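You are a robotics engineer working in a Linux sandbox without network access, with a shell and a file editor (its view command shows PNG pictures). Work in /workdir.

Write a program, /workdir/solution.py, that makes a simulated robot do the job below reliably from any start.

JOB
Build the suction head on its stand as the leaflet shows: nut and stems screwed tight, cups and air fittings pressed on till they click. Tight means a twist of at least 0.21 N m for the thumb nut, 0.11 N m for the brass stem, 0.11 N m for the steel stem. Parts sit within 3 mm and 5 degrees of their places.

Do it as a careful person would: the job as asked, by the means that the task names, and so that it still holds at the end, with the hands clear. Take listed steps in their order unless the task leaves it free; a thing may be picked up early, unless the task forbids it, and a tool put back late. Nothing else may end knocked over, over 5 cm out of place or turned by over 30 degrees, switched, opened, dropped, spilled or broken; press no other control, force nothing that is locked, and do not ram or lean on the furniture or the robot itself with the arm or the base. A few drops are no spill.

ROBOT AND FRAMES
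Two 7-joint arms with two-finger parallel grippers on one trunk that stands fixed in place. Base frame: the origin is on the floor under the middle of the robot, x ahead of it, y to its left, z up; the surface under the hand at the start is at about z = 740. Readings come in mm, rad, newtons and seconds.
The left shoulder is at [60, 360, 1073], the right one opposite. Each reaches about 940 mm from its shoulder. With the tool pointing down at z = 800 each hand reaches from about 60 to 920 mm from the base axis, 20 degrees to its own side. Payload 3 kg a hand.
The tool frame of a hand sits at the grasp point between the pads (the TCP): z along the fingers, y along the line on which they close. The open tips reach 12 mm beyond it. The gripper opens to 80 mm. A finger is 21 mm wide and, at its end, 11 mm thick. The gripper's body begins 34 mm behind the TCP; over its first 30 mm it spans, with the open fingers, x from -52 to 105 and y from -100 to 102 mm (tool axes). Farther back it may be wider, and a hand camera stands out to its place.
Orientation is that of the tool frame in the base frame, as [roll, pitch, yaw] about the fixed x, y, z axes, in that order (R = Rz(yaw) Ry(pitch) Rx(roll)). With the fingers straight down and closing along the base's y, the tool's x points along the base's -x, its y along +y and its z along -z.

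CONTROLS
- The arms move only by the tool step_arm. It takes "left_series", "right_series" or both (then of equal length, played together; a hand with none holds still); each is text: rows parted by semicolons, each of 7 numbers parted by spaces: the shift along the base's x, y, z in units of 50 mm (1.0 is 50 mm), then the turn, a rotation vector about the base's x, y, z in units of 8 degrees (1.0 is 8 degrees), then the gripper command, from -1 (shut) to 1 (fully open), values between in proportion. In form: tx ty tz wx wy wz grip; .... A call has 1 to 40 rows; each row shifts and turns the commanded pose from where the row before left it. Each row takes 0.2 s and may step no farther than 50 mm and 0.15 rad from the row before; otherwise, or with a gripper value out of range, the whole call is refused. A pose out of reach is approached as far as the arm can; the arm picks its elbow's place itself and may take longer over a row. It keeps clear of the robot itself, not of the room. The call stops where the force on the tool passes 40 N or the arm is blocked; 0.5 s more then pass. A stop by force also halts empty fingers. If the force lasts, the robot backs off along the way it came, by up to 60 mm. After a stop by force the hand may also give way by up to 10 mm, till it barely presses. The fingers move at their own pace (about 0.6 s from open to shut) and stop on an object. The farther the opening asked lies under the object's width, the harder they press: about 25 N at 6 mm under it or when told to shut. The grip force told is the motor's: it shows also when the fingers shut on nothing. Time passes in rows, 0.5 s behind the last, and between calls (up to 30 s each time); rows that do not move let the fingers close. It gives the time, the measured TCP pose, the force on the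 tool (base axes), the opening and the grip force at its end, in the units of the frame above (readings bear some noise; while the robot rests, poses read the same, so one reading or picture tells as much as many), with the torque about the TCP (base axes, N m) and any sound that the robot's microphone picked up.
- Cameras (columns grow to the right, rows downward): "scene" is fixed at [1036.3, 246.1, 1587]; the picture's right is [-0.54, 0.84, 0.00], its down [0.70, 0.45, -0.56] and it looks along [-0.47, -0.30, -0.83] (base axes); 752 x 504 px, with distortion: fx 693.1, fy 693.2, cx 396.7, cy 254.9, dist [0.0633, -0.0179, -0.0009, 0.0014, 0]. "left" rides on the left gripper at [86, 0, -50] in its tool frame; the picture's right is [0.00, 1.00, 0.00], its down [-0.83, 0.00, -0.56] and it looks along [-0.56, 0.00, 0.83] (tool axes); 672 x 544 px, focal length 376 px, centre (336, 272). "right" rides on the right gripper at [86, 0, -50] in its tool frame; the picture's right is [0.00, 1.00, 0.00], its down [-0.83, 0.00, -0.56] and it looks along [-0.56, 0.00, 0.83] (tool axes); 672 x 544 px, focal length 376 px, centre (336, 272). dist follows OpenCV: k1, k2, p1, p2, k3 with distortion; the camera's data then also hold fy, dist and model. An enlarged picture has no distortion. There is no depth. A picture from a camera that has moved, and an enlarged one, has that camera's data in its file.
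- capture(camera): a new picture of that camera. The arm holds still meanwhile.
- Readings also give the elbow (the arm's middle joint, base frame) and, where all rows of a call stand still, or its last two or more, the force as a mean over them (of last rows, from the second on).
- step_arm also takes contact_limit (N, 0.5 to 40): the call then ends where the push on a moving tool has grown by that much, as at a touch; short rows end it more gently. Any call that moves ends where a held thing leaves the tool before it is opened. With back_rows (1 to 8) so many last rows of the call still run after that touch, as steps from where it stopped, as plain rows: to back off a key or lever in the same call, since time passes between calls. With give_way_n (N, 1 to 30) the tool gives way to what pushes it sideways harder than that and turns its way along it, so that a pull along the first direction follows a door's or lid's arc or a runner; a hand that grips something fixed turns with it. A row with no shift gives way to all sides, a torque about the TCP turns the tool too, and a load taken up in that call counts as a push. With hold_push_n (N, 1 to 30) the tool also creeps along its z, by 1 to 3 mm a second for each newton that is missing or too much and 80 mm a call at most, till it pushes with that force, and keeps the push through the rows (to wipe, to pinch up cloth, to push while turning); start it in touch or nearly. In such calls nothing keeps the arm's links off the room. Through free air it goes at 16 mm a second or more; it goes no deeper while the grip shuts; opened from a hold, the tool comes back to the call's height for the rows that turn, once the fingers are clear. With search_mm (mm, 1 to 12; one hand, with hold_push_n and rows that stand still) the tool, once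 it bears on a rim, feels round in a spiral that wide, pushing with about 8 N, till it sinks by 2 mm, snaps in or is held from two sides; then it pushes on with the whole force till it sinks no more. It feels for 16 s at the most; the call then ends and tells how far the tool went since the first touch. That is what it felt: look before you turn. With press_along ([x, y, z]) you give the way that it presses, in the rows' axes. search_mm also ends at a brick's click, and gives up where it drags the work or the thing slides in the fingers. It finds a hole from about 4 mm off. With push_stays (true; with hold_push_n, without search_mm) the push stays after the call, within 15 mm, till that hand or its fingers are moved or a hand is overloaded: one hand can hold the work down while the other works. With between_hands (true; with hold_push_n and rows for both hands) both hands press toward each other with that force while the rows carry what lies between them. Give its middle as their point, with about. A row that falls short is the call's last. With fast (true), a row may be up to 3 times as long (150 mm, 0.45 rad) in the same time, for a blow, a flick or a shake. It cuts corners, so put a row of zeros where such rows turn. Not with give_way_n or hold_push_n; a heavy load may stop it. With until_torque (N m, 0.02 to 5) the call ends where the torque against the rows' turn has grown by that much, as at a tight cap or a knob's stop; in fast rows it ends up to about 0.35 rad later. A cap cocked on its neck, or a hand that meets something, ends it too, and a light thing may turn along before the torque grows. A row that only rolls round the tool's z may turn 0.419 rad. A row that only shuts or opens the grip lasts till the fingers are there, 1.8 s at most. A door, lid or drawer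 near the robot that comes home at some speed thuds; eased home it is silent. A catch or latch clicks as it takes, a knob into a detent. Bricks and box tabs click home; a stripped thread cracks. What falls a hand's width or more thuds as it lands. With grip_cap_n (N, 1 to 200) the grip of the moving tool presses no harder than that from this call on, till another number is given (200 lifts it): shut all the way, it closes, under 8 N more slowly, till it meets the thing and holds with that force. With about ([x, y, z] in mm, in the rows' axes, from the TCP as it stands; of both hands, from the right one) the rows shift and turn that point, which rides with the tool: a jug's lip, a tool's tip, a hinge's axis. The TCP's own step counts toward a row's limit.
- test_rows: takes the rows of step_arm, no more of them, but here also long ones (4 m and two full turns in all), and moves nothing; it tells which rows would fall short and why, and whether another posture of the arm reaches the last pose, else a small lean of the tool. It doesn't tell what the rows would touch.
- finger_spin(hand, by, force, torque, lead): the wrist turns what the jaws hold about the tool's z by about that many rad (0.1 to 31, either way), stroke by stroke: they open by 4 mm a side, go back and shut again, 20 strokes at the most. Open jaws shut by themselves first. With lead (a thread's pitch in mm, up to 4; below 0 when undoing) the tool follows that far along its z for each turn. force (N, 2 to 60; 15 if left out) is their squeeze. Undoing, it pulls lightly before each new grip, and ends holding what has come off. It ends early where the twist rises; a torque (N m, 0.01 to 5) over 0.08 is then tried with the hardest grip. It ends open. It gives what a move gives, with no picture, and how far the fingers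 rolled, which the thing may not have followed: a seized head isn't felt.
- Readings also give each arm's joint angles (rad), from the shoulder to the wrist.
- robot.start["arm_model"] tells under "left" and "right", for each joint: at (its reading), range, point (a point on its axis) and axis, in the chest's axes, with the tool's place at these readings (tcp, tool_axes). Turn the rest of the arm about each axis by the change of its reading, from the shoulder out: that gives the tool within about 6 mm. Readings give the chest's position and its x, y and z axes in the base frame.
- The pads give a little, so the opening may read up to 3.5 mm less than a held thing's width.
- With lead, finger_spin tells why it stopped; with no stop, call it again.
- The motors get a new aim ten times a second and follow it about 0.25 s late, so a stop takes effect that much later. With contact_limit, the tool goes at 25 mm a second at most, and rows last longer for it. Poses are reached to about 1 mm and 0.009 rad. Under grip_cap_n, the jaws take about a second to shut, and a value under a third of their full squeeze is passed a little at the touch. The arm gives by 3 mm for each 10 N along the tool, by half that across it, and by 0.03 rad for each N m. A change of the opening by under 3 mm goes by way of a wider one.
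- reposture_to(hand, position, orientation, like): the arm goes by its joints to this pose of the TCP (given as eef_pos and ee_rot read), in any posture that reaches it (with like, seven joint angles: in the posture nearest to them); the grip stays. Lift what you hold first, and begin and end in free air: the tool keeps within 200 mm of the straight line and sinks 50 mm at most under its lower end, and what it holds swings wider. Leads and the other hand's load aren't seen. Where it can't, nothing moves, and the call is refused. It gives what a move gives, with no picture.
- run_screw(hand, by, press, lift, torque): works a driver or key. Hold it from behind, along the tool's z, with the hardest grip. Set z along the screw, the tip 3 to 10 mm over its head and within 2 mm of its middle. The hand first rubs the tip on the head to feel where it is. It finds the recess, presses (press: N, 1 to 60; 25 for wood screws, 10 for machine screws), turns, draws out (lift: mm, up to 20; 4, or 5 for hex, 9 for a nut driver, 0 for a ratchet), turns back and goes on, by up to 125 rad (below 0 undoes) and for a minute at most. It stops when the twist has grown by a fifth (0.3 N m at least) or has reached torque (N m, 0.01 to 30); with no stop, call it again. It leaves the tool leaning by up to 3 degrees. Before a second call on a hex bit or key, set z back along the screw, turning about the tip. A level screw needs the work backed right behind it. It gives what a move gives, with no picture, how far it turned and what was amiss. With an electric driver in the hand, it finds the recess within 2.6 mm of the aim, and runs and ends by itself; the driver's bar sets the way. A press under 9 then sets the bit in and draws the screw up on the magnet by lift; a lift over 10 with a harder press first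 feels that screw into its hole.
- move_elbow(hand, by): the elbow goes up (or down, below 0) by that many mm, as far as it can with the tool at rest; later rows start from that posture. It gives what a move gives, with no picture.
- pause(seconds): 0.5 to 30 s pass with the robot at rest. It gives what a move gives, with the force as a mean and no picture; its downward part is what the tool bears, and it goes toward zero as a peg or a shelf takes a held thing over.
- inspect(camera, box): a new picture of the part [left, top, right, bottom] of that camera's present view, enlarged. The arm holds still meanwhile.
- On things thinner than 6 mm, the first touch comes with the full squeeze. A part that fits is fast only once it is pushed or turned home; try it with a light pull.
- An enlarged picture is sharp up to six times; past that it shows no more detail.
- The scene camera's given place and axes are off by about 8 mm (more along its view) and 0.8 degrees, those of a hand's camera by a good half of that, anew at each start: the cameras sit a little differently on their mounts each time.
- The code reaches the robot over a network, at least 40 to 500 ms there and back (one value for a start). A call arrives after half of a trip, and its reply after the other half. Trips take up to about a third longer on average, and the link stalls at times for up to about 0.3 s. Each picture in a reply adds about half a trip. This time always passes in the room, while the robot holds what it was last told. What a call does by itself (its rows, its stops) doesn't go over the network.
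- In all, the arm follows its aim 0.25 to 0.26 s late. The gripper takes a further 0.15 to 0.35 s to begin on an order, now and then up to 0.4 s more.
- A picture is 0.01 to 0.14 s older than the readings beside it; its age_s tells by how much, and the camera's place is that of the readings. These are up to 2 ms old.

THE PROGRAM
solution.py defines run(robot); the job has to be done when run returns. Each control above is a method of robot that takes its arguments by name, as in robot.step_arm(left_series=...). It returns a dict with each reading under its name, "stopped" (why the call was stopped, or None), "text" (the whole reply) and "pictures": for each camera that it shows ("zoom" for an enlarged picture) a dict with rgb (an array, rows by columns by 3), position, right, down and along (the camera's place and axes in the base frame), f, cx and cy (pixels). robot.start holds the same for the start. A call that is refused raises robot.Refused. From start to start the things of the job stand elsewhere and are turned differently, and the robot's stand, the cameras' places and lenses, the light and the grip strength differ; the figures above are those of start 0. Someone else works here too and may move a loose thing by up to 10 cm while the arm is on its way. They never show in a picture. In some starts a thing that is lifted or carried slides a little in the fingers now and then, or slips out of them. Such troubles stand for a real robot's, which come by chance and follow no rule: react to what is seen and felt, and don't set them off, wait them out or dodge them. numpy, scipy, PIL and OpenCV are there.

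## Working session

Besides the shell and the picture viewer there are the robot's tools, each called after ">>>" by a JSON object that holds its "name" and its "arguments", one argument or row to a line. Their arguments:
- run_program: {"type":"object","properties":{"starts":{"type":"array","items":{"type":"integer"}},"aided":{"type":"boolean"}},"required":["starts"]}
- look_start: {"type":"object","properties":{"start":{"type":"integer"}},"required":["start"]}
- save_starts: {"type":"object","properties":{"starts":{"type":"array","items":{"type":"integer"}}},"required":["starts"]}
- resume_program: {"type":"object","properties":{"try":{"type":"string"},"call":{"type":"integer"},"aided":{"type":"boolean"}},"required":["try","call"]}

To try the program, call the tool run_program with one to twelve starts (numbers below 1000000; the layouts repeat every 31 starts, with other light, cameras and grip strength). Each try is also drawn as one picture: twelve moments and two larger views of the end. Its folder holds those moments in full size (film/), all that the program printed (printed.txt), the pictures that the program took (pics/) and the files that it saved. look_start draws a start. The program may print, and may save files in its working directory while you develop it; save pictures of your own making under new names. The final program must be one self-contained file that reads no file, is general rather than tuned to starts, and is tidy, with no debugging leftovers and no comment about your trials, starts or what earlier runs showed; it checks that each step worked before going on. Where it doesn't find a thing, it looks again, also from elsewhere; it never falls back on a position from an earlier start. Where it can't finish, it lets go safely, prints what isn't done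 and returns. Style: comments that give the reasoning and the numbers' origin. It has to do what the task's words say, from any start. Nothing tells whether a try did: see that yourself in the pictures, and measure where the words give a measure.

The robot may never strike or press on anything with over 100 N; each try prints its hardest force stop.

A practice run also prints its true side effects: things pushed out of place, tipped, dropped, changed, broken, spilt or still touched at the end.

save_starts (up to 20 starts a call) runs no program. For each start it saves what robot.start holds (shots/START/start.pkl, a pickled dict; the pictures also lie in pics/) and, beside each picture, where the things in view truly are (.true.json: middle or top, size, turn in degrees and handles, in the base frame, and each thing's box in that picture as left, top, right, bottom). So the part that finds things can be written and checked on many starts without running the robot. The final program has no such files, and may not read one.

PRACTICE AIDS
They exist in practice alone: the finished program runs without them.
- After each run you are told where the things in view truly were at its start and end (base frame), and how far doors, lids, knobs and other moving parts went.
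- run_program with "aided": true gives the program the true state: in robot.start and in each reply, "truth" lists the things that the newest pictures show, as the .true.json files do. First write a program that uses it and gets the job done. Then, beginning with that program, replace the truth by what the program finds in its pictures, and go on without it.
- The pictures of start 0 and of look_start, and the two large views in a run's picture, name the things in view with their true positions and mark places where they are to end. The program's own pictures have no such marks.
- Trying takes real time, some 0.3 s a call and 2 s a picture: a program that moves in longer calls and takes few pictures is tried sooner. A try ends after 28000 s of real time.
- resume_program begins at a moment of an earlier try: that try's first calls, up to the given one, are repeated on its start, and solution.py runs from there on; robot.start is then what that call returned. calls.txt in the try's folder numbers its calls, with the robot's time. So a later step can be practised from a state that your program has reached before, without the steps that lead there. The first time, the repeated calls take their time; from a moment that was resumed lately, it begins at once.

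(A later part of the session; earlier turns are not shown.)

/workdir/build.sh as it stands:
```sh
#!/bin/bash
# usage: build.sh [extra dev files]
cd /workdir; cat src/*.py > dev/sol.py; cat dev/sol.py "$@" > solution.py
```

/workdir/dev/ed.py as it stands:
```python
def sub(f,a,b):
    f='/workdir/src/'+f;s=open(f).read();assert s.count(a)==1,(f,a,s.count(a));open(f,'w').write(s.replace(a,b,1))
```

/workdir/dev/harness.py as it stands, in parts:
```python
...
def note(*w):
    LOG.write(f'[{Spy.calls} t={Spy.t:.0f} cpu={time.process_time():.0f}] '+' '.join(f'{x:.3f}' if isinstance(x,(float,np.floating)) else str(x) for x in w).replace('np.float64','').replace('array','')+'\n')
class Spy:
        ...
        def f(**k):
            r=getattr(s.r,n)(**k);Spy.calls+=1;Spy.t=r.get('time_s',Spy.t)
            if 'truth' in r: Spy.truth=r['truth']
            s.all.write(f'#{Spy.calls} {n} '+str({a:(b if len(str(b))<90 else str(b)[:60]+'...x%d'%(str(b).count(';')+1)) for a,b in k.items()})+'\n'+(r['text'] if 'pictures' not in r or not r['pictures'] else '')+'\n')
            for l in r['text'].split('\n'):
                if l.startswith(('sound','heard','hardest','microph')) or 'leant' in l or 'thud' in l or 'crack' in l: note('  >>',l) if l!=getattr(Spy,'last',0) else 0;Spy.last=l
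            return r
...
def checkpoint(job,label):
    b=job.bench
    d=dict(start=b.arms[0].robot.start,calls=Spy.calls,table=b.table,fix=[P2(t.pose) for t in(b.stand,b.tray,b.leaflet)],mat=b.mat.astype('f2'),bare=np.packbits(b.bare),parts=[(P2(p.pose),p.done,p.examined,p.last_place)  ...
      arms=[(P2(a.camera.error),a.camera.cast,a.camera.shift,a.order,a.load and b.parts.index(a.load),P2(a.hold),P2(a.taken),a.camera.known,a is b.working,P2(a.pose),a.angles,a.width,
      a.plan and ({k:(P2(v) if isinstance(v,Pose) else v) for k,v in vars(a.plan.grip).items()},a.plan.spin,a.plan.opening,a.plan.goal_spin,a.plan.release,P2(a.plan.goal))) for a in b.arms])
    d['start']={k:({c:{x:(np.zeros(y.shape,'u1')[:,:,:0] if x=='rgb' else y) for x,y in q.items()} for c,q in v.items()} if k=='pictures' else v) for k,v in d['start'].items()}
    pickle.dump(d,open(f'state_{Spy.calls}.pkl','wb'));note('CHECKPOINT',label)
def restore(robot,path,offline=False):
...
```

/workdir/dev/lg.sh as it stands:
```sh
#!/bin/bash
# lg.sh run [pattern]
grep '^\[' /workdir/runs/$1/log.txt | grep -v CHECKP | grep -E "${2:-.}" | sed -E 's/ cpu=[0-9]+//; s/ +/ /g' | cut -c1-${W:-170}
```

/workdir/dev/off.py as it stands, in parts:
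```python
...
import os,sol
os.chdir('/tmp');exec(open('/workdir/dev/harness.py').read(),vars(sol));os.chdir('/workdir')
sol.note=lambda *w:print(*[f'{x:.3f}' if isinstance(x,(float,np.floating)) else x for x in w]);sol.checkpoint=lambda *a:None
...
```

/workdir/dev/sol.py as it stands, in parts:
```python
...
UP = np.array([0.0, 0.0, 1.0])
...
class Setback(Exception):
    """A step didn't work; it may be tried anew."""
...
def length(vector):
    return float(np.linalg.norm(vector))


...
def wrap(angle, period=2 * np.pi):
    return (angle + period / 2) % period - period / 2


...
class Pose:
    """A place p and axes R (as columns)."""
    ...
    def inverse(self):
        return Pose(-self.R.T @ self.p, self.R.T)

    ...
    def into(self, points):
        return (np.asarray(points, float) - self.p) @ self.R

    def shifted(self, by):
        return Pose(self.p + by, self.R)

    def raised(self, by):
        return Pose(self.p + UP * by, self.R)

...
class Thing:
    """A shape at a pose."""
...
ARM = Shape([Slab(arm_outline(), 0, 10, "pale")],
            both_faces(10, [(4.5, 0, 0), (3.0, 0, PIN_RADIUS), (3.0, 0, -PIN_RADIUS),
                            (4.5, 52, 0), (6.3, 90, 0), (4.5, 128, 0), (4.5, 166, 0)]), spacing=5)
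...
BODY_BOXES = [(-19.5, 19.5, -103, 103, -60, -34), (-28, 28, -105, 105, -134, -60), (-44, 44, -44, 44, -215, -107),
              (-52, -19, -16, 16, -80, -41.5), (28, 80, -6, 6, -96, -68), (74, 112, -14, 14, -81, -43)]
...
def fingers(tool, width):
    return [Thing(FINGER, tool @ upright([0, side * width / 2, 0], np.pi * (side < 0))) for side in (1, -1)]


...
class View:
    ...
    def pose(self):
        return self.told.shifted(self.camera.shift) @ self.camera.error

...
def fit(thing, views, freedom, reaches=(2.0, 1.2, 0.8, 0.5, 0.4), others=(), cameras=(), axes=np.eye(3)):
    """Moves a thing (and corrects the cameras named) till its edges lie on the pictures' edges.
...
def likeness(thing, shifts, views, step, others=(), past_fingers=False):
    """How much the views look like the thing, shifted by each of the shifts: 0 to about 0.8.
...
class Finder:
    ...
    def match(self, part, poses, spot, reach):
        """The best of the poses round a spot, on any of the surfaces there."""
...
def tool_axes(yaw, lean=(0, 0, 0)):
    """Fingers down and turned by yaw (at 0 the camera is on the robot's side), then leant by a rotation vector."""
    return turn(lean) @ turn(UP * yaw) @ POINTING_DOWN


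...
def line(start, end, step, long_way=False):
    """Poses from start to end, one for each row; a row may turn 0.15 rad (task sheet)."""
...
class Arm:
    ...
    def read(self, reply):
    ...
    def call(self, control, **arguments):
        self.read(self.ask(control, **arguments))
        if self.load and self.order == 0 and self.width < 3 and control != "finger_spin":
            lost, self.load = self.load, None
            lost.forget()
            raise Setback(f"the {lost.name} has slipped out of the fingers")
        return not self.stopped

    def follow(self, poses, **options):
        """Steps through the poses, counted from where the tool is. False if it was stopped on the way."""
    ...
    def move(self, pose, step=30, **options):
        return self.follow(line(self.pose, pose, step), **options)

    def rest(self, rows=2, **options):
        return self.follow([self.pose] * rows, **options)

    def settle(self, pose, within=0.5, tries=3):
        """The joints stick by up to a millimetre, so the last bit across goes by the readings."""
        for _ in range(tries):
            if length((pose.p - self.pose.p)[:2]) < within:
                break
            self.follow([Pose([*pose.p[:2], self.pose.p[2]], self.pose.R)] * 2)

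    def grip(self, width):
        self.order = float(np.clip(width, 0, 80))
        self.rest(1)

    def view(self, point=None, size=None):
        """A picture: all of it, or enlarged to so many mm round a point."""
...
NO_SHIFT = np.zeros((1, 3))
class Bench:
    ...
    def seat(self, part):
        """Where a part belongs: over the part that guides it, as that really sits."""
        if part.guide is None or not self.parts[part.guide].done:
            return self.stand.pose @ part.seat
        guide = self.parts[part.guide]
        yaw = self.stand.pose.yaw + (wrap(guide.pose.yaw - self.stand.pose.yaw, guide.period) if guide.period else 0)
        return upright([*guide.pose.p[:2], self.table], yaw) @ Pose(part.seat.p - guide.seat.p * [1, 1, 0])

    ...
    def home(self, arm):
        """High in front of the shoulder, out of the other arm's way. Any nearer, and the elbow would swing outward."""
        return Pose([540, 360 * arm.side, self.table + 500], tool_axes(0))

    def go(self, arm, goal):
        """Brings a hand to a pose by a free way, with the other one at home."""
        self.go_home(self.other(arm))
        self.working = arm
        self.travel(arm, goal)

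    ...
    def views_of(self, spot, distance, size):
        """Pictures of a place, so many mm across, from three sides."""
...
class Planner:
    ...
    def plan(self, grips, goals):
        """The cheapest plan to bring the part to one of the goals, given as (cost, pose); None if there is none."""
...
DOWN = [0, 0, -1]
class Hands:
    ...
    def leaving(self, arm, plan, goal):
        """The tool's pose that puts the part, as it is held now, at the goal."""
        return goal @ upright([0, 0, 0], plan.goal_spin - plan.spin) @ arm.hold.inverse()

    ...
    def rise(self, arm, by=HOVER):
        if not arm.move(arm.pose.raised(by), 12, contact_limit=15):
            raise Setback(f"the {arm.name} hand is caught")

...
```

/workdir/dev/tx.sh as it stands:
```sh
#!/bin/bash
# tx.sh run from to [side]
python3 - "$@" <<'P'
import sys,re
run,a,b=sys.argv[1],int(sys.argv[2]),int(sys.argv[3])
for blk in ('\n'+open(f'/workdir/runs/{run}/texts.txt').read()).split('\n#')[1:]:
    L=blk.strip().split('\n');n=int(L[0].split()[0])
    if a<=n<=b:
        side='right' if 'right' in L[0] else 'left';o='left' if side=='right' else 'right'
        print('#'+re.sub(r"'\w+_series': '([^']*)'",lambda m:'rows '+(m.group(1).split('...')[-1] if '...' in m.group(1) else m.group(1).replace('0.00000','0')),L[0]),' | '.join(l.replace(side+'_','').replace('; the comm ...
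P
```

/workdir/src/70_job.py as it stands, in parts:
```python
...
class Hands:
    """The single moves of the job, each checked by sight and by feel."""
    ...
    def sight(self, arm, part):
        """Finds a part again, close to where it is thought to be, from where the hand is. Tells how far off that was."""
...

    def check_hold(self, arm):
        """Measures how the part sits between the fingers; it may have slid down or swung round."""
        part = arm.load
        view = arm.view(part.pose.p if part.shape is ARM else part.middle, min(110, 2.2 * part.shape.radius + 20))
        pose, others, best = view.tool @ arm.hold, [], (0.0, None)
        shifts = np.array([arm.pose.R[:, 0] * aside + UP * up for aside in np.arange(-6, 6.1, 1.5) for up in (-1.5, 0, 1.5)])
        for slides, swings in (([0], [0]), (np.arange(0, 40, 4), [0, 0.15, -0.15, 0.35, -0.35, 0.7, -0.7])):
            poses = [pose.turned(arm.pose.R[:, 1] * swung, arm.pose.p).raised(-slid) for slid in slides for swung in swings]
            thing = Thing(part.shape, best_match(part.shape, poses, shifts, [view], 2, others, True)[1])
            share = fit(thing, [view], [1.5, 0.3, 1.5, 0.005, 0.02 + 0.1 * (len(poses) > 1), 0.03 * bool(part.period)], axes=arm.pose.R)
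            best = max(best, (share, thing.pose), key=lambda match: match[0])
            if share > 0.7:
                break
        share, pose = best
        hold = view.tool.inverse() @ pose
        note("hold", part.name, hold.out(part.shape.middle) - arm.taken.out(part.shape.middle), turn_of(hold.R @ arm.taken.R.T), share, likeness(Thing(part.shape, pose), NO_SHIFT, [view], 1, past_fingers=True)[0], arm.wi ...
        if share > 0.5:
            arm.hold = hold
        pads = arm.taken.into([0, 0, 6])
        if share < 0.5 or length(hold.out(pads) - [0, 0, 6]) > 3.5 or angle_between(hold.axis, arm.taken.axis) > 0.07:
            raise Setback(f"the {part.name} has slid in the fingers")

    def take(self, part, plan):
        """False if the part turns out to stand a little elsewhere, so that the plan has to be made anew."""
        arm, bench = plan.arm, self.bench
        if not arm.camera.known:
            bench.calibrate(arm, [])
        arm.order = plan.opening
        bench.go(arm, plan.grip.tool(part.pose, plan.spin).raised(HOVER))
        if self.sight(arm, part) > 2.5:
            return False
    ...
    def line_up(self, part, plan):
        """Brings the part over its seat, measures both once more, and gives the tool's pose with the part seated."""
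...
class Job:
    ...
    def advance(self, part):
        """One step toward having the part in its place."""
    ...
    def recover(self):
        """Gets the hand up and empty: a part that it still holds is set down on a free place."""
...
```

>>> {"name": "resume_program", "arguments": {
  "try": "013_start3",
  "call": 117,
  "aided": true
}}

```text
start 3: the program ran to its end; ended at 483 s after 161 calls; force stops 0; side effects: none; picture: runs/014_start3/film.png
truly, at the start (base frame, mm): tool flange middle [708.0, -50.0, 772.0], turned 19.0 degrees; spacer middle [722.0, 125.0, 747.0], turned 153.0 degrees; tool arm middle [766.0, -134.0, 745.0], turned 179.0 degrees; thick washer middle [779.0, 41.0, 744.0], turned 3.0 degrees; brass stem middle [345.0, -106.0, 770.0], turned -17.0 degrees; suction cup middle [464.0, -172.0, 753.0], turned 169.0 degrees; steel stem middle [445.0, 110.0, 770.0], turned 107.0 degrees; suction cup middle [615.0, -138.0, 753.0], turned -72.0 degrees; air fitting middle [617.0, -26.0, 754.0], turned 94.0 degrees; air fitting middle [379.0, -191.0, 754.0], turned -18.0 degrees; thumb nut middle [854.0, -40.0, 749.0], turned -154.0 degrees; leaflet middle [566.0, -320.0, 873.0], turned 178.0 degrees
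truly, at the end (base frame, mm): tool flange middle [685.0, 50.0, 802.0], turned 0.0 degrees; spacer middle [684.0, 50.0, 795.0], turned -180.0 degrees; tool arm middle [608.0, 49.0, 807.0], turned -180.0 degrees; thick washer middle [685.0, 50.0, 816.0], turned -52.0 degrees; brass stem middle [345.0, -106.0, 770.0], turned -17.0 degrees; suction cup middle [464.0, -172.0, 753.0], turned 169.0 degrees; steel stem middle [413.0, 77.0, 749.0], turned -164.0 degrees; suction cup middle [608.0, -140.0, 755.0], turned -72.0 degrees; air fitting middle [617.0, -26.0, 754.0], turned 94.0 degrees; air fitting middle [379.0, -191.0, 754.0], turned -18.0 degrees; thumb nut middle [631.0, -135.0, 755.0], turned -150.0 degrees; leaflet middle [566.0, -320.0, 873.0], turned 178.0 degrees
```

```bash
cd /workdir && cat runs/014_start3/log.txt | sed -E 's/ cpu=[0-9]+//; s/ +/ /g' | grep -vE '^(left|right)_|^chest|^time_s|^(left|right) joints' | cut -c1-330
```

```text
[117 t=0] CHECKPOINT step washer
[117 t=0] plan washer ('left', (0.52), 0, 0, ([ 0. , 0. , 13.3]), ([684.36, 49.84, 812.2 ]))
[120 t=201] sight washer [0.58 0.52 0. ] 0.000 0.971 0.504
[123 t=207] width 28.900 31.800 [-0.43 1.22 0.13]
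[125 t=208] hold washer [-0.88 -0.07 0.18] [ 0. -0. -0.] 0.914 0.478 28.900
[126 t=212] >> heard: thud
[126 t=212] SETBACK the washer has slipped out of the fingers
[128 t=214] CHECKPOINT step washer
[134 t=224] search washer 0.395 [725.14 19.82 747.27] 0.000
[149 t=240] search washer 0.610 [886.95 162.25 739.85] 0.000
[149 t=240] CHECKPOINT step washer
[149 t=240] plan washer ('left', (1.43), 0.45, 0, ([ 0. , 0. , 16.67]), ([684.36, 49.84, 812.2 ]))
[151 t=248] sight washer [0.1 0.04 0. ] 0.000 0.932 0.561
[154 t=253] width 28.800 31.800 [ 1.25 0.01 -0.92]
[156 t=255] hold washer [ 0.87 -0.01 -0.08] [-0. 0. 0.] 0.945 0.415 28.800
[158 t=259] hold washer [-0.04 -0.06 0.69] [-0. 0. -0.] 0.973 0.465 28.800
[160 t=259] guide [-0.24 -0.77 0. ] 0.001 0.843
[160 t=259] CHECKPOINT over washer
[163 t=263] settled [-0.34 -0.13 26.02]
[164 t=266] lower washer [ 0.46 1.07 -0.58] [ 0. -0.3 2.9] False
[167 t=269] sight washer [-0.17 1.13 -0. ] -0.000 0.944 0.587
[167 t=269] CHECKPOINT step thumb nut
[167 t=269] plan thumb nut None
[167 t=269] aside thumb nut ('right', (2.73), 0.45, ([ 0. , 0. , 20.8]), ([ 712. , -108. , 740.2]))
[170 t=280] sight thumb nut [0.23 0.74 0. ] -0.000 0.880 0.470
[173 t=285] width 28.800 29.200 [-0.28 -0.15 0.82]
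[175 t=287] hold thumb nut [-1.21 -0.28 1.47] [-0. -0.01 -0. ] 0.752 0.530 28.800
[178 t=296] put down thumb nut [ 1.19 -0.27 -1.96] [-0.1 0.7 0.1] True
[181 t=300] sight thumb nut [-0.57 -0.6 0. ] 0.000 0.850 0.577
[181 t=300] CHECKPOINT step thumb nut
[181 t=300] plan thumb nut ('right', (0.0), 0, 0, ([ 0. , 0. , 19.5]), ([684.12, 49.08, 820.2 ]))
[183 t=302] sight thumb nut [-0.32 -0.81 -0. ] 0.000 0.860 0.577
[186 t=308] width 28.700 29.200 [-0.1 0.88 -0.3 ]
[188 t=309] hold thumb nut [-0.7 -0.26 0.42] [-0. 0. -0.] 0.847 0.534 28.700
[190 t=312] hold thumb nut [-2.43 -0.41 1.52] [-0. -0.01 -0. ] 0.741 0.568 28.700
[192 t=312] guide [ 0.47 0.19 -0. ] -0.000 0.839
[192 t=312] CHECKPOINT over thumb nut
[194 t=316] settled [-0.25 0.1 17.97]
[195 t=317] lower thumb nut [-0.35 -0.1 12.47] [-0.9 0. 0.6] True
[196 t=341] spin [-0.05 -0.3 9.37] time_s: 341.0
fingers rolled: 2.793
strokes: 2
stopped: the grip shut on nothing
[197 t=343] spin [-0.05 -0.4 9.37] time_s: 343.1
fingers rolled: 0.0
strokes: 0
stopped: the jaws are shut, and hold nothing
[198 t=345] spin [-0.05 -0.4 9.37] time_s: 345.2
fingers rolled: 0.0
strokes: 0
stopped: the jaws are shut, and hold nothing
[199 t=347] spin [-0.05 -0.4 9.37] time_s: 347.3
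fingers rolled: 0.0
strokes: 0
stopped: the jaws are shut, and hold nothing
[202 t=351] sight thumb nut [ 1.07 -4.55 0. ] 0.000 0.457 0.069
[202 t=351] SETBACK the thumb nut isn't where it should be
[204 t=353] CHECKPOINT step thumb nut
[210 t=364] search thumb nut 0.000 None None
[226 t=385] gone orange cup
[226 t=385] search thumb nut 0.528 [ 625.47 -126.52 754.96] 1.553
[226 t=385] search orange cup 0.498 [ 602.87 -142.17 740.27] 0.000
[226 t=385] CHECKPOINT step thumb nut
[232 t=402] examined thumb nut [ 0.56 -0.21 -0.2 ] 1.553 1.567 0.768 0.553
[232 t=402] CHECKPOINT step thumb nut
[232 t=402] aside thumb nut None
[232 t=402] SETBACK there is no way to grip the thumb nut
[234 t=408] CHECKPOINT step thumb nut
[240 t=416] search thumb nut 0.512 [ 626.01 -126.69 754.49] 1.563
[240 t=416] CHECKPOINT step steel stem
[240 t=416] plan steel stem ('left', (0.0), 0, 0, ([ 0. , 0. , 31.5]), ([516.62, 50.54, 804.5 ]))
[242 t=423] sight steel stem [ 0.87 0.31 -0. ] -0.000 0.865 0.494
[245 t=428] width 16.800 17.600 [-0.53 -1.11 0.85]
[247 t=430] hold steel stem [ 0.58 -0.16 11.53] [ 0. -0.65 0. ] 0.530 0.396 13.900
[247 t=430] SETBACK the steel stem has slid in the fingers
[250 t=438] put down steel stem [ 0.24 0.18 11.08] [-0.6 0.5 -0.9] True
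[253 t=442] sight steel stem [-0.16 -6.17 -0. ] 0.000 0.608 0.380
[254 t=443] CHECKPOINT step steel stem
[254 t=443] plan steel stem ('left', (0.0), 0, 0, ([ 0. , 0. , 31.5]), ([516.62, 50.54, 804.5 ]))
[256 t=445] sight steel stem [-1.01 3.3 -0. ] -0.000 0.385 0.291
[256 t=445] SETBACK the steel stem isn't where it should be
[258 t=447] CHECKPOINT step steel stem
[264 t=457] search steel stem 0.537 [404.34 106.47 749.78] 1.616
[264 t=457] CHECKPOINT step steel stem
[270 t=470] examined steel stem [-0.03 -0.44 -1.26] 1.616 1.568 0.672 0.572
[270 t=470] CHECKPOINT step steel stem
[270 t=470] aside steel stem None
[270 t=470] SETBACK there is no way to grip the steel stem
[272 t=474] CHECKPOINT step steel stem
[278 t=482] search steel stem 0.532 [404.14 105.78 748.2 ] 1.587
[278 t=482] CHECKPOINT end
```

```bash
cd /workdir && dev/tx.sh 014_start3 193 197 m | cut -c1-520; ls runs/014_start3/pics | head -8; python3 - <<'E'
import re
t=[l.split()[0] for l in open('/workdir/runs/014_start3/texts.txt') if re.match(r'#\d+ (inspect|capture)',l)]
print(len(t),t[:30])
E
ls runs/014_start3/pics/*.png | wc -l
```

```text
#193 step_arm {rows x3, 'contact_limit': 6} time_s: 314.6 | eef_pos: [685.1, 46.9, 859.3] | ee_rot: [-3.133, -0.005, -1.834] | contact_force: [-0.2, 0.3, 0.2] | moment: [-0.03, -0.01, -0.01] | gripper_width: 28.7 | finger_force: 33.7
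#194 step_arm {rows x2} time_s: 315.5 | eef_pos: [683.5, 47.9, 858.9] | ee_rot: [-3.133, -0.005, -1.834] | contact_force: [0.8, -0.6, 0.3] | moment: [-0.01, 0.03, 0.0] | gripper_width: 28.7 | finger_force: 34.1
#195 step_arm {rows x7, 'contact_limit': 5} time_s: 317.0 | eef_pos: [683.4, 47.7, 853.4] | ee_rot: [-3.134, -0.005, -1.834] | contact_force: [-0.9, 0.0, 0.6] | moment: [-0.03, 0.01, -0.04] | gripper_width: 28.7 | finger_force: 33.8 | stopped in row 4 (right hand): the force on the tool changed by as much as was asked
#196 finger_spin {'hand': 'right', 'by': 31, 'force': 15, 'torque': 0.294, 'lead': 1.25} time_s: 341.0 | eef_pos: [683.7, 47.5, 850.3] | ee_rot: [3.14, -0.003, -1.494] | contact_force: [-0.1, 0.1, 0.3] | mean force: [0.11, 0.06, -0.04] | moment: [-0.01, -0.01, 0.01] | gripper_width: 0.1 | finger_force: 26.3 | fingers rolled: 2.793 | strokes: 2 | stopped: the grip shut on nothing
#197 finger_spin {'hand': 'right', 'by': 31, 'force': 15, 'torque': 0.294, 'lead': 1.25} time_s: 343.1 | eef_pos: [683.7, 47.4, 850.3] | ee_rot: [3.14, -0.003, -1.494] | contact_force: [-0.3, 0.5, 0.6] | mean force: [0.0, 0.1, 0.01] | moment: [-0.02, 0.03, -0.03] | gripper_width: 0.1 | finger_force: 26.3 | fingers rolled: 0.0 | strokes: 0 | stopped: the jaws are shut, and hold nothing
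140_zoom.json
140_zoom.png
144_zoom.json
144_zoom.png
150_zoom.json
150_zoom.png
155_zoom.json
155_zoom.png
66 ['#120', '#125', '#130', '#132', '#134', '#136', '#137', '#138', '#139', '#141', '#142', '#143', '#144', '#146', '#147', '#148', '#149', '#151', '#156', '#158', '#159', '#160', '#167', '#170', '#175', '#181', '#183', '#188', '#190', '#191']
67
```

```bash
cd /workdir && ls runs/014_start3/pics/*.png | xargs -n1 basename | sort -n | head -34 | tr '\n' ' '; cat > dev/pics.py <<'E'
import sys,cv2,glob,numpy as np,re
def picture_of(run,call):
    t=[l for l in open(f'/workdir/runs/{run}/texts.txt') if re.match(r'#\d+ (inspect|capture)',l)]
    k=[int(l.split()[0][1:]) for l in t].index(call)
    fs=sorted(glob.glob(f'/workdir/runs/{run}/pics/*.png'),key=lambda f:int(f.split('/')[-1].split('_')[0]))
    fs=[f for f in fs if int(f.split('/')[-1].split('_')[0])>0]
    return fs[k+len(fs)-len(t)]
if __name__=='__main__':
    ims=[];run=None
    for a in sys.argv[1:]:
        if 'start' in a: run=a;continue
        im=cv2.resize(cv2.imread(picture_of(run,int(a))),(440,356),interpolation=cv2.INTER_AREA);im=(255*(im/255)**.7).astype('u1');cv2.putText(im,a,(4,16),0,.6,(0,255,255),2);ims.append(im)
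    n=min(3,len(ims));ims+=[ims[0]*0]*(-len(ims)%n)
    cv2.imwrite('/workdir/v/a.png',np.vstack([np.hstack(ims[i:i+n]) for i in range(0,len(ims),n)]))
E
python3 dev/pics.py 014_start3 183 188 190 191 202 247
```

```text
140_zoom.png 144_zoom.png 150_zoom.png 155_zoom.png 158_zoom.png 160_zoom.png 163_zoom.png 164_zoom.png 165_zoom.png 166_zoom.png 168_zoom.png 169_zoom.png 170_zoom.png 171_zoom.png 173_zoom.png 174_zoom.png 175_zoom.png 176_zoom.png 179_zoom.png 184_zoom.png 186_zoom.png 187_zoom.png 188_left.png 196_zoom.png 200_zoom.png 205_zoom.png 212_zoom.png 214_zoom.png 219_zoom.png 221_zoom.png 222_zoom.png 224_right.png 235_zoom.png 239_zoom.png 
```

View /workdir/v/a.png

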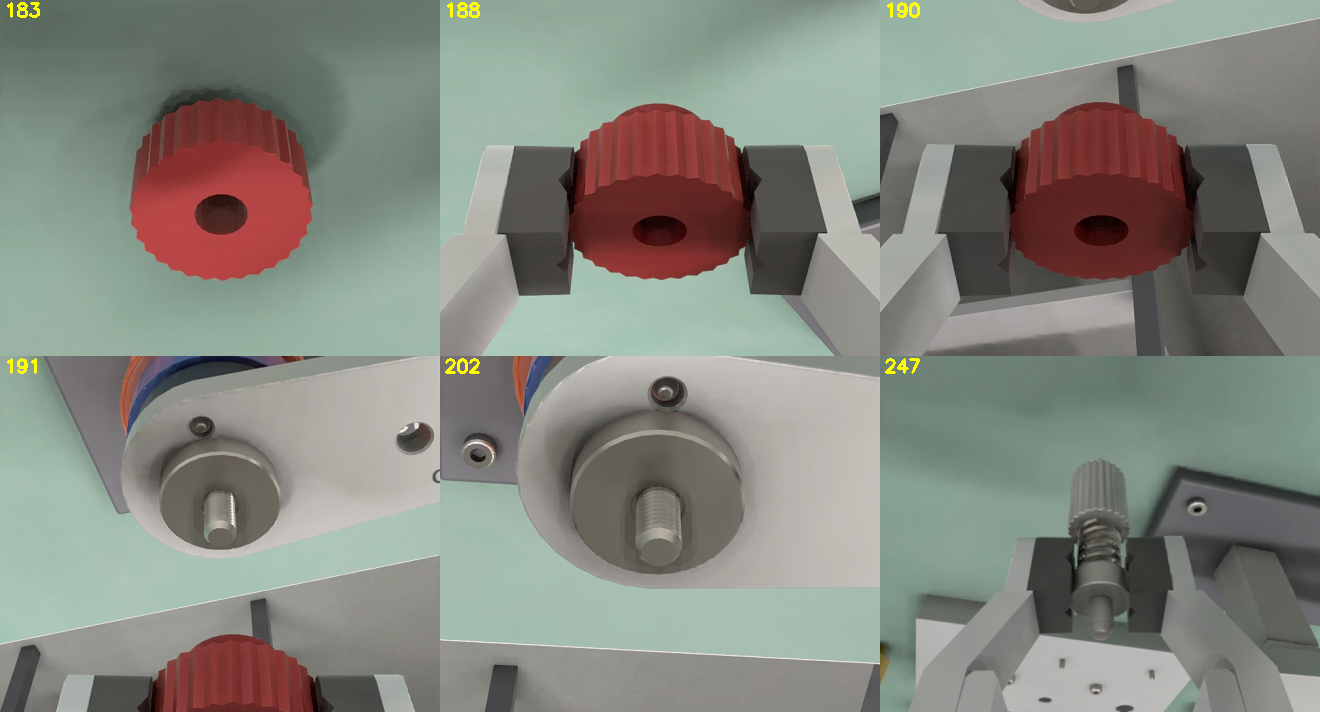

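```bash
cd /workdir && cat > dev/x2.py <<'E'

def run(robot):
    import traceback
    job=restore(robot,'/workdir/runs/014_start3/state_192.pkl');b=job.bench
    try:
        arm=b.working;part=arm.load;arm.hold=arm.taken;note(arm.hold.p)
        tool=job.hands.leaving(arm,arm.plan,b.seat(part));note(tool.p)
        for d in [(0,0),(1,0),(2,0),(3,0),(-1,0),(-2,0),(-3,0),(0,1),(0,2),(0,3),(0,-1),(0,-2),(0,-3),(0,0)]:
            t=tool.shifted([*d,0]);arm.move(t.raised(17),10);arm.settle(t,.3)
            a=arm.pose.p-tool.p
            arm.move(arm.pose.raised(-10),1,contact_limit=4);s=arm.pose.p-tool.p;f=arm.force
            arm.rest(5,hold_push_n=6,press_along=DOWN)
            note(d,a,s,f,'push',arm.pose.p-tool.p,arm.force,arm.moment)
            arm.move(arm.pose.raised(6),3,contact_limit=8)
            if arm.stopped: note('held!')
        checkpoint(job,'end')
    except Exception: note('CRASH',traceback.format_exc())
E
./build.sh dev/harness.py dev/x2.py
```

```text
(no output)
```

>>> {"name": "resume_program", "arguments": {
  "try": "014_start3",
  "call": 192,
  "aided": true
}}

```text
start 3: the program ran to its end; ended at 415 s after 81 calls; force stops 1, the hardest at 40 N; side effects: sh nut is still touched; picture: runs/015_start3/film.png
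truly, at the start (base frame, mm): tool flange middle [708.0, -50.0, 772.0], turned 19.0 degrees; spacer middle [722.0, 125.0, 747.0], turned 153.0 degrees; tool arm middle [766.0, -134.0, 745.0], turned 179.0 degrees; thick washer middle [779.0, 41.0, 744.0], turned 3.0 degrees; brass stem middle [345.0, -106.0, 770.0], turned -17.0 degrees; suction cup middle [464.0, -172.0, 753.0], turned 169.0 degrees; steel stem middle [445.0, 110.0, 770.0], turned 107.0 degrees; suction cup middle [615.0, -138.0, 753.0], turned -72.0 degrees; air fitting middle [617.0, -26.0, 754.0], turned 94.0 degrees; air fitting middle [379.0, -191.0, 754.0], turned -18.0 degrees; thumb nut middle [854.0, -40.0, 749.0], turned -154.0 degrees; leaflet middle [566.0, -320.0, 873.0], turned 178.0 degrees
truly, at the end (base frame, mm): tool flange middle [685.0, 50.0, 802.0], turned 0.0 degrees; spacer middle [685.0, 51.0, 795.0], turned 180.0 degrees; tool arm middle [609.0, 52.0, 807.0], turned 179.0 degrees; thick washer middle [685.0, 50.0, 816.0], turned 80.0 degrees; suction cup middle [464.0, -172.0, 753.0], turned 169.0 degrees; steel stem middle [445.0, 110.0, 770.0], turned 107.0 degrees; suction cup middle [615.0, -138.0, 753.0], turned -72.0 degrees; air fitting middle [617.0, -26.0, 754.0], turned 94.0 degrees; thumb nut middle [686.0, 50.0, 843.0], turned 101.0 degrees; leaflet middle [566.0, -320.0, 873.0], turned 178.0 degrees
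```

```bash
cd /workdir && W=220 dev/lg.sh 015_start3
```

```text
[192 t=0] [ 0.75 0. 19.21]
[192 t=0] [684.78 49.96 839.4 ]
[195 t=318] (0, 0) [ 0.22 0.14 17. ] [ 0.72 -0.46 7. ] [-1.6 -0.2 -0.1] push [ 0.62 -0.56 6.9 ] [-3.21 -1.79 4.98] [ 0.05 0.03 -0.04]
[202 t=326] (1, 0) [ 1.12 -0.06 16.1 ] [ 0.92 0.04 12.8 ] [-0.6 -0.9 1.1] push [ 0.32 -0.36 7. ] [-2.21 -1.09 2.73] [0. 0.06 0.04]
[206 t=331] (2, 0) [ 1.92 0.14 17.2 ] [ 2.32 0.74 13.4 ] [0.4 0.2 0.9] push [ 2.62 0.74 13.4 ] [-1.69 -0.38 5.03] [-0.05 0.07 -0.01]
[210 t=337] (3, 0) [ 3.12 -0.06 17.5 ] [ 3.02 0.24 13.6 ] [-0.7 -0.1 -0.9] push [ 3.02 -0.16 13.6 ] [-0.14 -0.15 5.24] [0.04 0.01 0.03]
[217 t=346] (-1, 0) [-0.38 -0.16 17.1 ] [-0.48 -0.66 7. ] [ 1.3 0.9 -1.7] push [-0.28 -0.66 6.9 ] [-1.76 -1.69 5.33] [-0.05 0.04 -0.01]
[224 t=354] (-2, 0) [-2.58 0.04 17.4 ] [-1.58 0.44 13.6 ] [0. 0.2 0.4] push [-1.58 0.44 13.5 ] [-0.09 -0.27 4.61] [0.01 0.01 0. ]
[231 t=362] (-3, 0) [-2.98 0.94 17.3 ] [-3.58 0.34 13.7 ] [-0.2 0.3 -0.1] push [-3.08 0.74 13.6 ] [-1.6 -1.29 4.86] [-0.02 -0.01 -0.03]
[238 t=370] (0, 1) [ 0.62 1.34 17.2 ] [ 0.42 1.34 13.8 ] [ 0. 0.4 -0.3] push [ 0.72 1.54 13.7 ] [-1.75 -1.07 4.91] [ 0.02 0.03 -0.03]
[245 t=379] (0, 2) [-0.08 1.44 17.1 ] [-0.08 1.94 13.6 ] [-0.7 -0.1 -0.2] push [ 0.12 2.14 13.5 ] [-1.77 -1.29 5.43] [-0.03 0.04 -0.02]
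[252 t=387] (0, 3) [ 0.12 3.84 18.3 ] [ 0.52 3.34 13.6 ] [-0.2 -0.3 0.4] push [ 0.92 3.64 13.5 ] [-1.57 -1.22 5.11] [-0.07 0.02 -0.02]
[259 t=396] (0, -1) [ 0.02 -1.26 18.1 ] [-0.08 -1.26 8. ] [-1.1 1.8 -0.5] push [ 0.32 -0.66 7. ] [-2.51 1.5 4.68] [ 0.06 0.11 -0.02]
[263 t=402] (0, -2) [-0.18 -2.06 17.5 ] [ 0.02 -1.16 8. ] [1.1 1.7 0. ] push [ 0.52 -1.06 7.1 ] [-1.94 1.3 5.01] [-0.07 0.13 -0.02]
[267 t=408] (0, -3) [ 0.12 -3.26 18.1 ] [ 0.42 -2.96 13.8 ] [ 0.5 -0.6 0. ] push [ 0.92 -2.76 13.7 ] [-1.66 -0.96 4.71] [0.04 0.04 0.03]
[272 t=414] (0, 0) [ 0.12 -0.16 16.7 ] [ 1.02 -0.16 12.9 ] [-0.3 -0.3 0.3] push [ 0.72 -0.06 7.1 ] [-1.31 -1.91 1.3 ] [-0.11 -0.03 0. ]
```

```bash
cd /workdir && dev/tx.sh 015_start3 193 275 | grep -iE "passe|40|backed" | cut -c1-500 | grep -i "stopped" | grep -v "as much as" ; dev/tx.sh 015_start3 269 275 | cut -c1-500
```

```text
#269 step_arm {rows -0.00837 0.06512 0.02205 0.03155 -0.02042 0.01500 -1.00000} time_s: 409.4 | eef_pos: [684.0, 49.6, 856.1] | ee_rot: [3.138, -0.002, -1.838] | contact_force: [0.3, 0.6, 0.2] | gripper_width: 29.0 | finger_force: 34.1 | stops so far: 1, the hardest at 40 N
#270 step_arm {rows .x2} time_s: 410.3 | eef_pos: [684.9, 49.8, 856.1] | ee_rot: [3.135, 0.003, -1.838] | contact_force: [-0.4, -0.1, -0.2] | gripper_width: 29.0 | finger_force: 34.3 | stops so far: 1, the hardest at 40 N
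#271 step_arm {rows x10, 'contact_limit': 4} time_s: 412.3 | eef_pos: [685.8, 49.8, 852.3] | ee_rot: [3.135, 0.003, -1.838] | contact_force: [-0.3, -0.3, 0.3] | gripper_width: 29.0 | finger_force: 34.3 | stops so far: 1, the hardest at 40 N | stopped in row 7 (right hand): the force on the tool changed by as much as was asked
#272 step_arm {rows .x5, 'hold_push_n': 6, 'press_along': [0, 0, -1]} time_s: 413.9 | eef_pos: [685.5, 49.9, 846.5] | ee_rot: [3.135, 0.0, -1.838] | contact_force: [-2.0, -1.5, -0.2] | mean force: [-1.31, -1.91, 1.3] | gripper_width: 29.0 | finger_force: 34.1 | stops so far: 1, the hardest at 40 N
#273 step_arm {rows x2, 'contact_limit': 8} time_s: 414.9 | eef_pos: [685.7, 49.9, 853.0] | ee_rot: [3.134, 0.003, -1.838] | contact_force: [0.8, -0.1, -0.8] | gripper_width: 29.0 | finger_force: 33.8 | stops so far: 1, the hardest at 40 N
```

```bash
cd /workdir && dev/tx.sh 015_start3 193 275 | grep -B2 -m1 "stops so far" | cut -c1-600; cat > dev/x3.py <<'E'

def run(robot):
    import traceback
    job=restore(robot,'/workdir/runs/014_start3/state_192.pkl');b=job.bench;Spy.calls=272
    try:
        arm=b.working;part=arm.load;arm.hold=arm.taken;note(arm.hold.p)
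        tool=job.hands.leaving(arm,arm.plan,b.seat(part));note(tool.p)
        arm.load=None
        for _ in range(4):
            arm.call("finger_spin", hand=arm.name, by=31, force=15, torque=0.3, lead=1.25)
            note('spin',arm.pose.p-tool.p,arm.stopped,arm.width,arm.angles)
            if 'twist' in arm.text or 'tight' in arm.text: break
        arm.order=45;job.hands.rise(arm);arm.view(tool.p,80)
        part.pose=b.seat(part);part.done=True
        checkpoint(job,'end')
    except Exception: note('CRASH',traceback.format_exc())
E
./build.sh dev/harness.py dev/x3.py
```

```text
#193 step_arm {rows x4} time_s: 313.4 | eef_pos: [685.0, 50.1, 856.4] | ee_rot: [-3.14, 0.0, -1.84] | contact_force: [0.1, 0.2, 0.7] | gripper_width: 28.9 | finger_force: 33.9 | stops so far: 1, the hardest at 40 NTraceback (most recent call last):
  File "<stdin>", line 7, in <module>
BrokenPipeError: [Errno 32] Broken pipe
```

>>> {"name": "resume_program", "arguments": {
  "try": "015_start3",
  "call": 272,
  "aided": true
}}

```text
start 3: the program ran to its end; ended at 588 s after 5 calls; force stops 0; side effects: none; picture: runs/016_start3/film.png
truly, at the start (base frame, mm): tool flange middle [708.0, -50.0, 772.0], turned 19.0 degrees; spacer middle [722.0, 125.0, 747.0], turned 153.0 degrees; tool arm middle [766.0, -134.0, 745.0], turned 179.0 degrees; thick washer middle [779.0, 41.0, 744.0], turned 3.0 degrees; brass stem middle [345.0, -106.0, 770.0], turned -17.0 degrees; suction cup middle [464.0, -172.0, 753.0], turned 169.0 degrees; steel stem middle [445.0, 110.0, 770.0], turned 107.0 degrees; suction cup middle [615.0, -138.0, 753.0], turned -72.0 degrees; air fitting middle [617.0, -26.0, 754.0], turned 94.0 degrees; air fitting middle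 [379.0, -191.0, 754.0], turned -18.0 degrees; thumb nut middle [854.0, -40.0, 749.0], turned -154.0 degrees; leaflet middle [566.0, -320.0, 873.0], turned 178.0 degrees
truly, at the end (base frame, mm): tool flange middle [685.0, 50.0, 802.0], turned 1.0 degrees; spacer middle [685.0, 50.0, 795.0], turned -179.0 degrees; tool arm middle [608.0, 48.0, 807.0], turned -179.0 degrees; thick washer middle [685.0, 49.0, 816.0], turned 82.0 degrees; suction cup middle [464.0, -172.0, 753.0], turned 169.0 degrees; steel stem middle [445.0, 110.0, 770.0], turned 107.0 degrees; suction cup middle [615.0, -138.0, 753.0], turned -72.0 degrees; air fitting middle [617.0, -26.0, 754.0], turned 94.0 degrees; thumb nut middle [685.0, 50.0, 829.0], turned 82.0 degrees; leaflet middle [566.0, -320.0, 873.0], turned 178.0 degrees
```

```bash
cd /workdir && W=220 dev/lg.sh 016_start3;  dev/tx.sh 016_start3 273 280 m | cut -c1-700
```

```text
[272 t=0] [ 0.75 0. 19.21]
[272 t=0] [684.78 49.96 839.4 ]
[273 t=481] spin [-0.08 -0.56 4.7 ] None 45.500 [ 0.8 0.91 -0.31 1.31 0.29 0.95 1.93]
[274 t=547] spin [ 0.32 -0.46 1.8 ] None 45.000 [ 0.73 0.91 -0.21 1.29 0.21 0.95 1.81]
[275 t=586] spin [0.42 0.04 0.8 ] the twist at the wrist rose to the torque asked for 45.000 [ 0.48 0.91 0.14 1.29 -0.14 0.95 -0. ]
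#273 finger_spin {'hand': 'right', 'by': 31, 'force': 15, 'torque': 0.3, 'lead': 1.25} time_s: 481.1 | eef_pos: [684.7, 49.4, 844.1] | ee_rot: [3.126, -0.005, 1.651] | contact_force: [-0.2, 0.3, 0.1] | mean force: [-0.02, 0.37, -0.66] | moment: [0.03, -0.04, -0.03] | gripper_width: 45.5 | finger_force: 0.1 | stops so far: 1, the hardest at 40 N | fingers rolled: 18.5 | strokes: 7
#274 finger_spin {'hand': 'right', 'by': 31, 'force': 15, 'torque': 0.3, 'lead': 1.25} time_s: 546.8 | eef_pos: [685.1, 49.5, 841.2] | ee_rot: [3.14, -0.002, 1.808] | contact_force: [-0.6, 0.6, 0.0] | mean force: [0.19, 0.21, -0.26] | moment: [0.03, 0.0, 0.0] | gripper_width: 45.0 | finger_force: 0.1 | stops so far: 1, the hardest at 40 N | fingers rolled: 15.533 | strokes: 6
#275 finger_spin {'hand': 'right', 'by': 31, 'force': 15, 'torque': 0.3, 'lead': 1.25} time_s: 585.5 | eef_pos: [685.2, 50.0, 840.2] | ee_rot: [-3.138, 0.003, -2.489] | contact_force: [0.0, -0.1, 0.5] | mean force: [0.04, 0.01, -0.07] | moment: [0.0, -0.01, -0.03] | gripper_width: 45.0 | finger_force: 0.0 | stops so far: 1, the hardest at 40 N | fingers rolled: 4.224 | strokes: 4 | stopped: the twist at the wrist rose to the torque asked for
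#276 step_arm {rows .x5, 'contact_limit': 15} time_s: 588.1 | eef_pos: [685.6, 50.8, 890.4] | ee_rot: [-3.14, 0.003, -2.489] | contact_force: [-0.3, 0.0, 0.3] | moment: [0.01, -0.04, 0.01] | gripper_width: 45.0 | finger_force: 0.0 | stops so far: 1, the hardest at 40 N
#277 inspect {'camera': 'right', 'box': [212, 205, 477, 420]} 
```

```bash
cd /workdir && grep -c "stops so far" runs/014_start3/texts.txt runs/013_start3/texts.txt; cat > dev/e.py <<'E'
import sys;sys.path.insert(0,'/workdir/dev')
from ed import sub
s=open('/workdir/src/70_job.py').read()
a=s.index('    def check_hold');b=s.index('    def take(')
new='''    def check_hold(self, arm):
        """Measures how far the part has slid down between the fingers. One picture tells no depth,
        so the part is kept on the plumb line on which it was taken."""
        part = arm.load
        view = arm.view(part.pose.p if part.shape is ARM else part.middle - 8 * UP, min(110, 2.2 * part.shape.radius + 35))
        pose, slides, found = view.tool @ arm.hold, np.arange(-1.5, 48, 1.5), []
        scores = likeness(Thing(part.shape, pose), -slides[:, None] * UP, [view], 2, past_fingers=True)
        for slide in {0.0, slides[scores.argmax()]}:
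            thing = Thing(part.shape, pose.raised(-slide))
            share = fit(thing, [view], [0.03, 0.03, 1.5, 0, 0, 0.03 * bool(part.period)])
            score = likeness(thing, NO_SHIFT, [view], 1, past_fingers=True)[0]
            note("hold", part.name, slide, thing.pose.p - pose.p, wrap(thing.pose.yaw - pose.yaw), share, score, arm.width)
            found.append((share * score * (0.8 if slide else 1), share, thing.pose))
        _, share, pose = max(found, key=lambda match: match[0])
        if share > 0.45:
            arm.hold = view.tool.inverse() @ pose
        if share < 0.3 or length(arm.hold.p - arm.taken.p) > 4:
            raise Setback(f"the {part.name} has slid in the fingers")

'''
open('/workdir/src/70_job.py','w').write(s[:a]+new+s[b:])
E
python3 dev/e.py; cat > dev/x4.py <<'E'

BODY_BOXES[:]=[(-33,33,-103,103,-134,-34),(-44,44,-44,44,-215,-107),(-52,-19,-30,30,-80,-41.5),(28,60,-75,75,-96,-41),(60,112,-45,45,-96,-41)]
def mount(self,part,plan):
    arm=plan.arm;tool=self.line_up(part,plan);checkpoint(self,'over '+part.name)
    for d in [(0,0),(1,0),(2,0),(3,0),(-1,0),(-2,0),(-3,0),(0,1),(0,2),(0,-1),(0,-2)]:
        t=tool.shifted([*d,0]);arm.move(t.raised(11),10);arm.settle(t,.3)
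        a=arm.pose.p-tool.p
        arm.move(arm.pose.raised(-10),1,contact_limit=4);s=arm.pose.p-tool.p;f=arm.force
        arm.rest(5,hold_push_n=6,press_along=DOWN)
        note(d,a,s,f,'push',arm.pose.p-tool.p,arm.force,arm.moment)
        arm.move(arm.pose.raised(6),3,contact_limit=8)
    t=tool.shifted([2,1,0]);arm.move(t.raised(11),10);arm.move(arm.pose.raised(-10),1,contact_limit=4)
    arm.rest(5, hold_push_n=8, search_mm=3, press_along=DOWN);note('search',arm.pose.p-tool.p,arm.stopped)
    checkpoint(self,'in')
    arm.load=None
    for _ in range(4):
        arm.call("finger_spin", hand=arm.name, by=31, force=15, torque=0.16, lead=1.25)
        note('spin',arm.pose.p-tool.p,arm.stopped,arm.width,arm.text[-80:].replace('\n',' '))
        if arm.stopped: break
    arm.order=35;self.rise(arm);part.pose=self.bench.seat(part);self.sight(arm,part);part.done=True
Hands.mount=mount
def run(robot):
    import traceback
    job=restore(robot,'/workdir/runs/016_start3/state_277.pkl');b=job.bench
    try:
        for k in (6,):
            p=b.parts[k]
            for _ in range(6):
                if p.done: break
                try:
                    checkpoint(job,'step '+p.name);job.advance(p)
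                except Setback as s:
                    note('SETBACK',s)
                    if not b.working.load: b.working.grip(60)
                    job.recover()
        checkpoint(job,'end')
    except Exception: note('CRASH',traceback.format_exc())
E
./build.sh dev/harness.py dev/x4.py
```

```text
runs/014_start3/texts.txt:0
runs/013_start3/texts.txt:0
```

>>> {"name": "resume_program", "arguments": {
  "try": "016_start3",
  "call": 277,
  "aided": true
}}

```text
start 3: the program ran to its end; ended at 820 s after 87 calls; force stops 0; side effects: none; picture: runs/017_start3/film.png
truly, at the start (base frame, mm): tool flange middle [708.0, -50.0, 772.0], turned 19.0 degrees; spacer middle [722.0, 125.0, 747.0], turned 153.0 degrees; tool arm middle [766.0, -134.0, 745.0], turned 179.0 degrees; thick washer middle [779.0, 41.0, 744.0], turned 3.0 degrees; brass stem middle [345.0, -106.0, 770.0], turned -17.0 degrees; suction cup middle [464.0, -172.0, 753.0], turned 169.0 degrees; steel stem middle [445.0, 110.0, 770.0], turned 107.0 degrees; suction cup middle [615.0, -138.0, 753.0], turned -72.0 degrees; air fitting middle [617.0, -26.0, 754.0], turned 94.0 degrees; air fitting middle [379.0, -191.0, 754.0], turned -18.0 degrees; thumb nut middle [854.0, -40.0, 749.0], turned -154.0 degrees; leaflet middle [566.0, -320.0, 873.0], turned 178.0 degrees
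truly, at the end (base frame, mm): tool flange middle [685.0, 50.0, 802.0], turned -1.0 degrees; spacer middle [685.0, 50.0, 795.0], turned 179.0 degrees; tool arm middle [608.0, 51.0, 807.0], turned 179.0 degrees; thick washer middle [685.0, 49.0, 816.0], turned 80.0 degrees; brass stem middle [345.0, -106.0, 770.0], turned -17.0 degrees; suction cup middle [464.0, -172.0, 753.0], turned 169.0 degrees; steel stem middle [519.0, 53.0, 834.0], turned -173.0 degrees; suction cup middle [615.0, -138.0, 753.0], turned -72.0 degrees; air fitting middle [617.0, -26.0, 754.0], turned 94.0 degrees; air fitting middle [379.0, -191.0, 754.0], turned -18.0 degrees; thumb nut middle [685.0, 50.0, 829.0], turned 77.0 degrees; leaflet middle [566.0, -320.0, 873.0], turned 178.0 degrees
```

```bash
cd /workdir && W=220 dev/lg.sh 017_start3
```

```text
[277 t=0] plan steel stem ('right', (0.12), 0, 0, ([ 0. , 0. , 31.5]), ([516.62, 50.54, 804.5 ]))
[279 t=591] sight steel stem [-0.1 -0.06 -0. ] 0.000 0.820 0.444
[282 t=596] width 16.800 17.600 [0.24 0.56 0.25]
[284 t=598] hold steel stem 0.000 [ 0. -0. -0.42] 0.000 0.453 0.411 16.800
[284 t=598] hold steel stem -1.500 [-0. -0. 0.67] 0.000 0.421 0.430 16.800
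[286 t=601] hold steel stem 0.000 [ 0. -0. -0.52] 0.000 0.561 0.401 16.800
[286 t=601] hold steel stem -1.500 [ 0. -0. 0.53] 0.000 0.487 0.412 16.800
[288 t=601] guide [-0.49 -2.1 -0. ] -0.024 0.254
[292 t=608] (0, 0) [-0.22 0.08 11.41] [1.18 0.48 6.81] [0. 0.5 0.2] push [1.38 0.68 6.81] [-0.95 -0.9 5.21] [ 0. -0.04 -0.01]
[299 t=616] (1, 0) [ 0.98 -0.62 10.31] [0.68 0.28 6.31] [-0.1 -0.9 -0.8] push [0.88 0.18 6.31] [-1.72 -0.05 5.59] [0.04 0.07 0.03]
[306 t=625] (2, 0) [ 2.18 -0.62 11.11] [1.98 0.68 6.61] [-0.4 0.5 -0.3] push [2.08 0.88 6.51] [-1.38 -1.3 5.27] [-0.06 0.05 -0.01]
[313 t=633] (3, 0) [ 2.18 0.38 10.11] [2.18 1.18 6.51] [-0.2 0.3 0.5] push [2.48 1.08 6.51] [-1.59 0.13 5.2 ] [0.04 0.04 0.01]
[317 t=638] (-1, 0) [-1.22 0.18 10.51] [-0.72 -0.72 6.61] [-0.7 0.4 0.1] push [-0.62 -0.52 6.61] [-1.48 -1.38 5.22] [-0.08 0.05 0.02]
[321 t=643] (-2, 0) [-2.02 -0.12 11.61] [-1.92 -0.32 6.71] [ 0.5 0.1 -0.7] push [-1.72 -0.02 6.71] [-1.5 -1.23 5.04] [-0.02 0.05 0.01]
[328 t=652] (-3, 0) [-3.12 0.38 11.01] [-3.12 0.08 6.51] [-0.5 -0.3 -0.6] push [-3.02 0.28 6.51] [-1.38 -1.31 4.84] [-0.03 0.06 0. ]
[335 t=660] (0, 1) [ 0.58 0.48 11.21] [0.58 0.28 6.91] [ 0.4 0.3 -0.4] push [0.68 0.38 6.91] [-1.59 -1.67 5.17] [-0.07 0.05 -0.03]
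[342 t=668] (0, 2) [-0.72 1.78 11.21] [-0.02 1.78 6.61] [ 0.5 -0.9 0.2] push [-0.02 1.98 6.61] [-1.36 -1.49 5.51] [-0.04 0.01 -0.03]
[349 t=676] (0, -1) [-0.62 -0.42 11.11] [-1.32 -1.02 6.51] [-0.1 0. -0.5] push [-1.22 -0.82 6.51] [-1.73 -1.21 5.49] [-0.03 0.07 -0.01]
[356 t=685] (0, -2) [ 0.18 -2.72 11.31] [ 0.18 -1.72 6.41] [-0.8 -0.1 -0.3] push [ 0.38 -1.72 6.41] [-1.52 0.07 5.36] [ 0.01 0.07 -0.02]
[360 t=703] search [ 2.68 -1.32 2.71] stopped in row 5 (right hand): it sank and bears again, or is held from two sides; the commanded pose is now the measured one
[361 t=766] spin [ 2.58 -2.32 -0.19] None 28.000 0.0, 1.0]] stops so far: 1, the hardest at 40 N fingers rolled: 18.85 strokes: 7
[362 t=818] spin [ 1.68 -2.82 -0.49] the twist at the wrist rose to the torque asked for 27.300 d: 6.353 strokes: 6 stopped: the twist at the wrist rose to the torque asked for
[364 t=820] sight steel stem [ 2.67 -1.15 -0. ] -0.000 0.750 0.454
```

```bash
cd /workdir && cat > dev/x5.py <<'E'

def run(robot):
    import traceback
    job=restore(robot,'/workdir/runs/017_start3/state_364.pkl');b=job.bench
    try:
        arm=b.arms[0];p=b.parts[6]
        b.working=arm
        v=b.views_of(p.middle,200,100);note(fit(p,v,[3,3,0,0,0,0]),p.pose.p)
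        top=p.pose.p+UP*60.3;arm.order=0
        pts=[(x,y) for y in (0,18,30,45,60,80,95,104,110) for x in (-62,-54,-46,-38,-32,-26,-20,20,26,32,38,46,56,68,80,95,108,118) if not(y>60 and (x>70 or x<-48)) and (y>40 or abs(x)>21)]
        pts+=[(0,104),(0,110),(0,70),(0,-104),(0,-110),(46,-60),(80,-30),(80,-45)]
        def pose(x,y,d):
            yaw=-np.pi+np.arctan2(y,x);R=tool_axes(yaw);return Pose(top-R@[x,y,-d],R)
        pts.sort(key=lambda q:np.arctan2(abs(q[1]),q[0])+9*(q[1]<0))
        b.go(arm,pose(*pts[0],-20))
        out=[]
        for x,y in pts:
            if y<0:
                R=tool_axes(wrap(-np.pi+np.arctan2(y,x)) );
                if not out or out[-1][1]>=0: b.go(arm,b.home(arm));b.go(arm,Pose(top-R@[x,y,30],R))
            arm.follow([arm.pose.raised(top[2]-20-arm.pose.p[2])][:0]+line(arm.pose,pose(x,y,22),30)+[pose(x,y,22)])
            arm.move(pose(x,y,85),4,contact_limit=3)
            q=arm.pose.into(top);out.append((x,y,*q,bool(arm.stopped)));note(x,y,q,bool(arm.stopped))
            arm.move(arm.pose.raised(-q[2]-22),35)
        pickle.dump(out,open('probe.pkl','wb'))
    except Exception: note('CRASH',traceback.format_exc())
E
./build.sh dev/harness.py dev/x5.py; ls runs/017_start3/*.pkl
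```

```text
runs/017_start3/state_277.pkl
runs/017_start3/state_288.pkl
runs/017_start3/state_360.pkl
runs/017_start3/state_364.pkl
```

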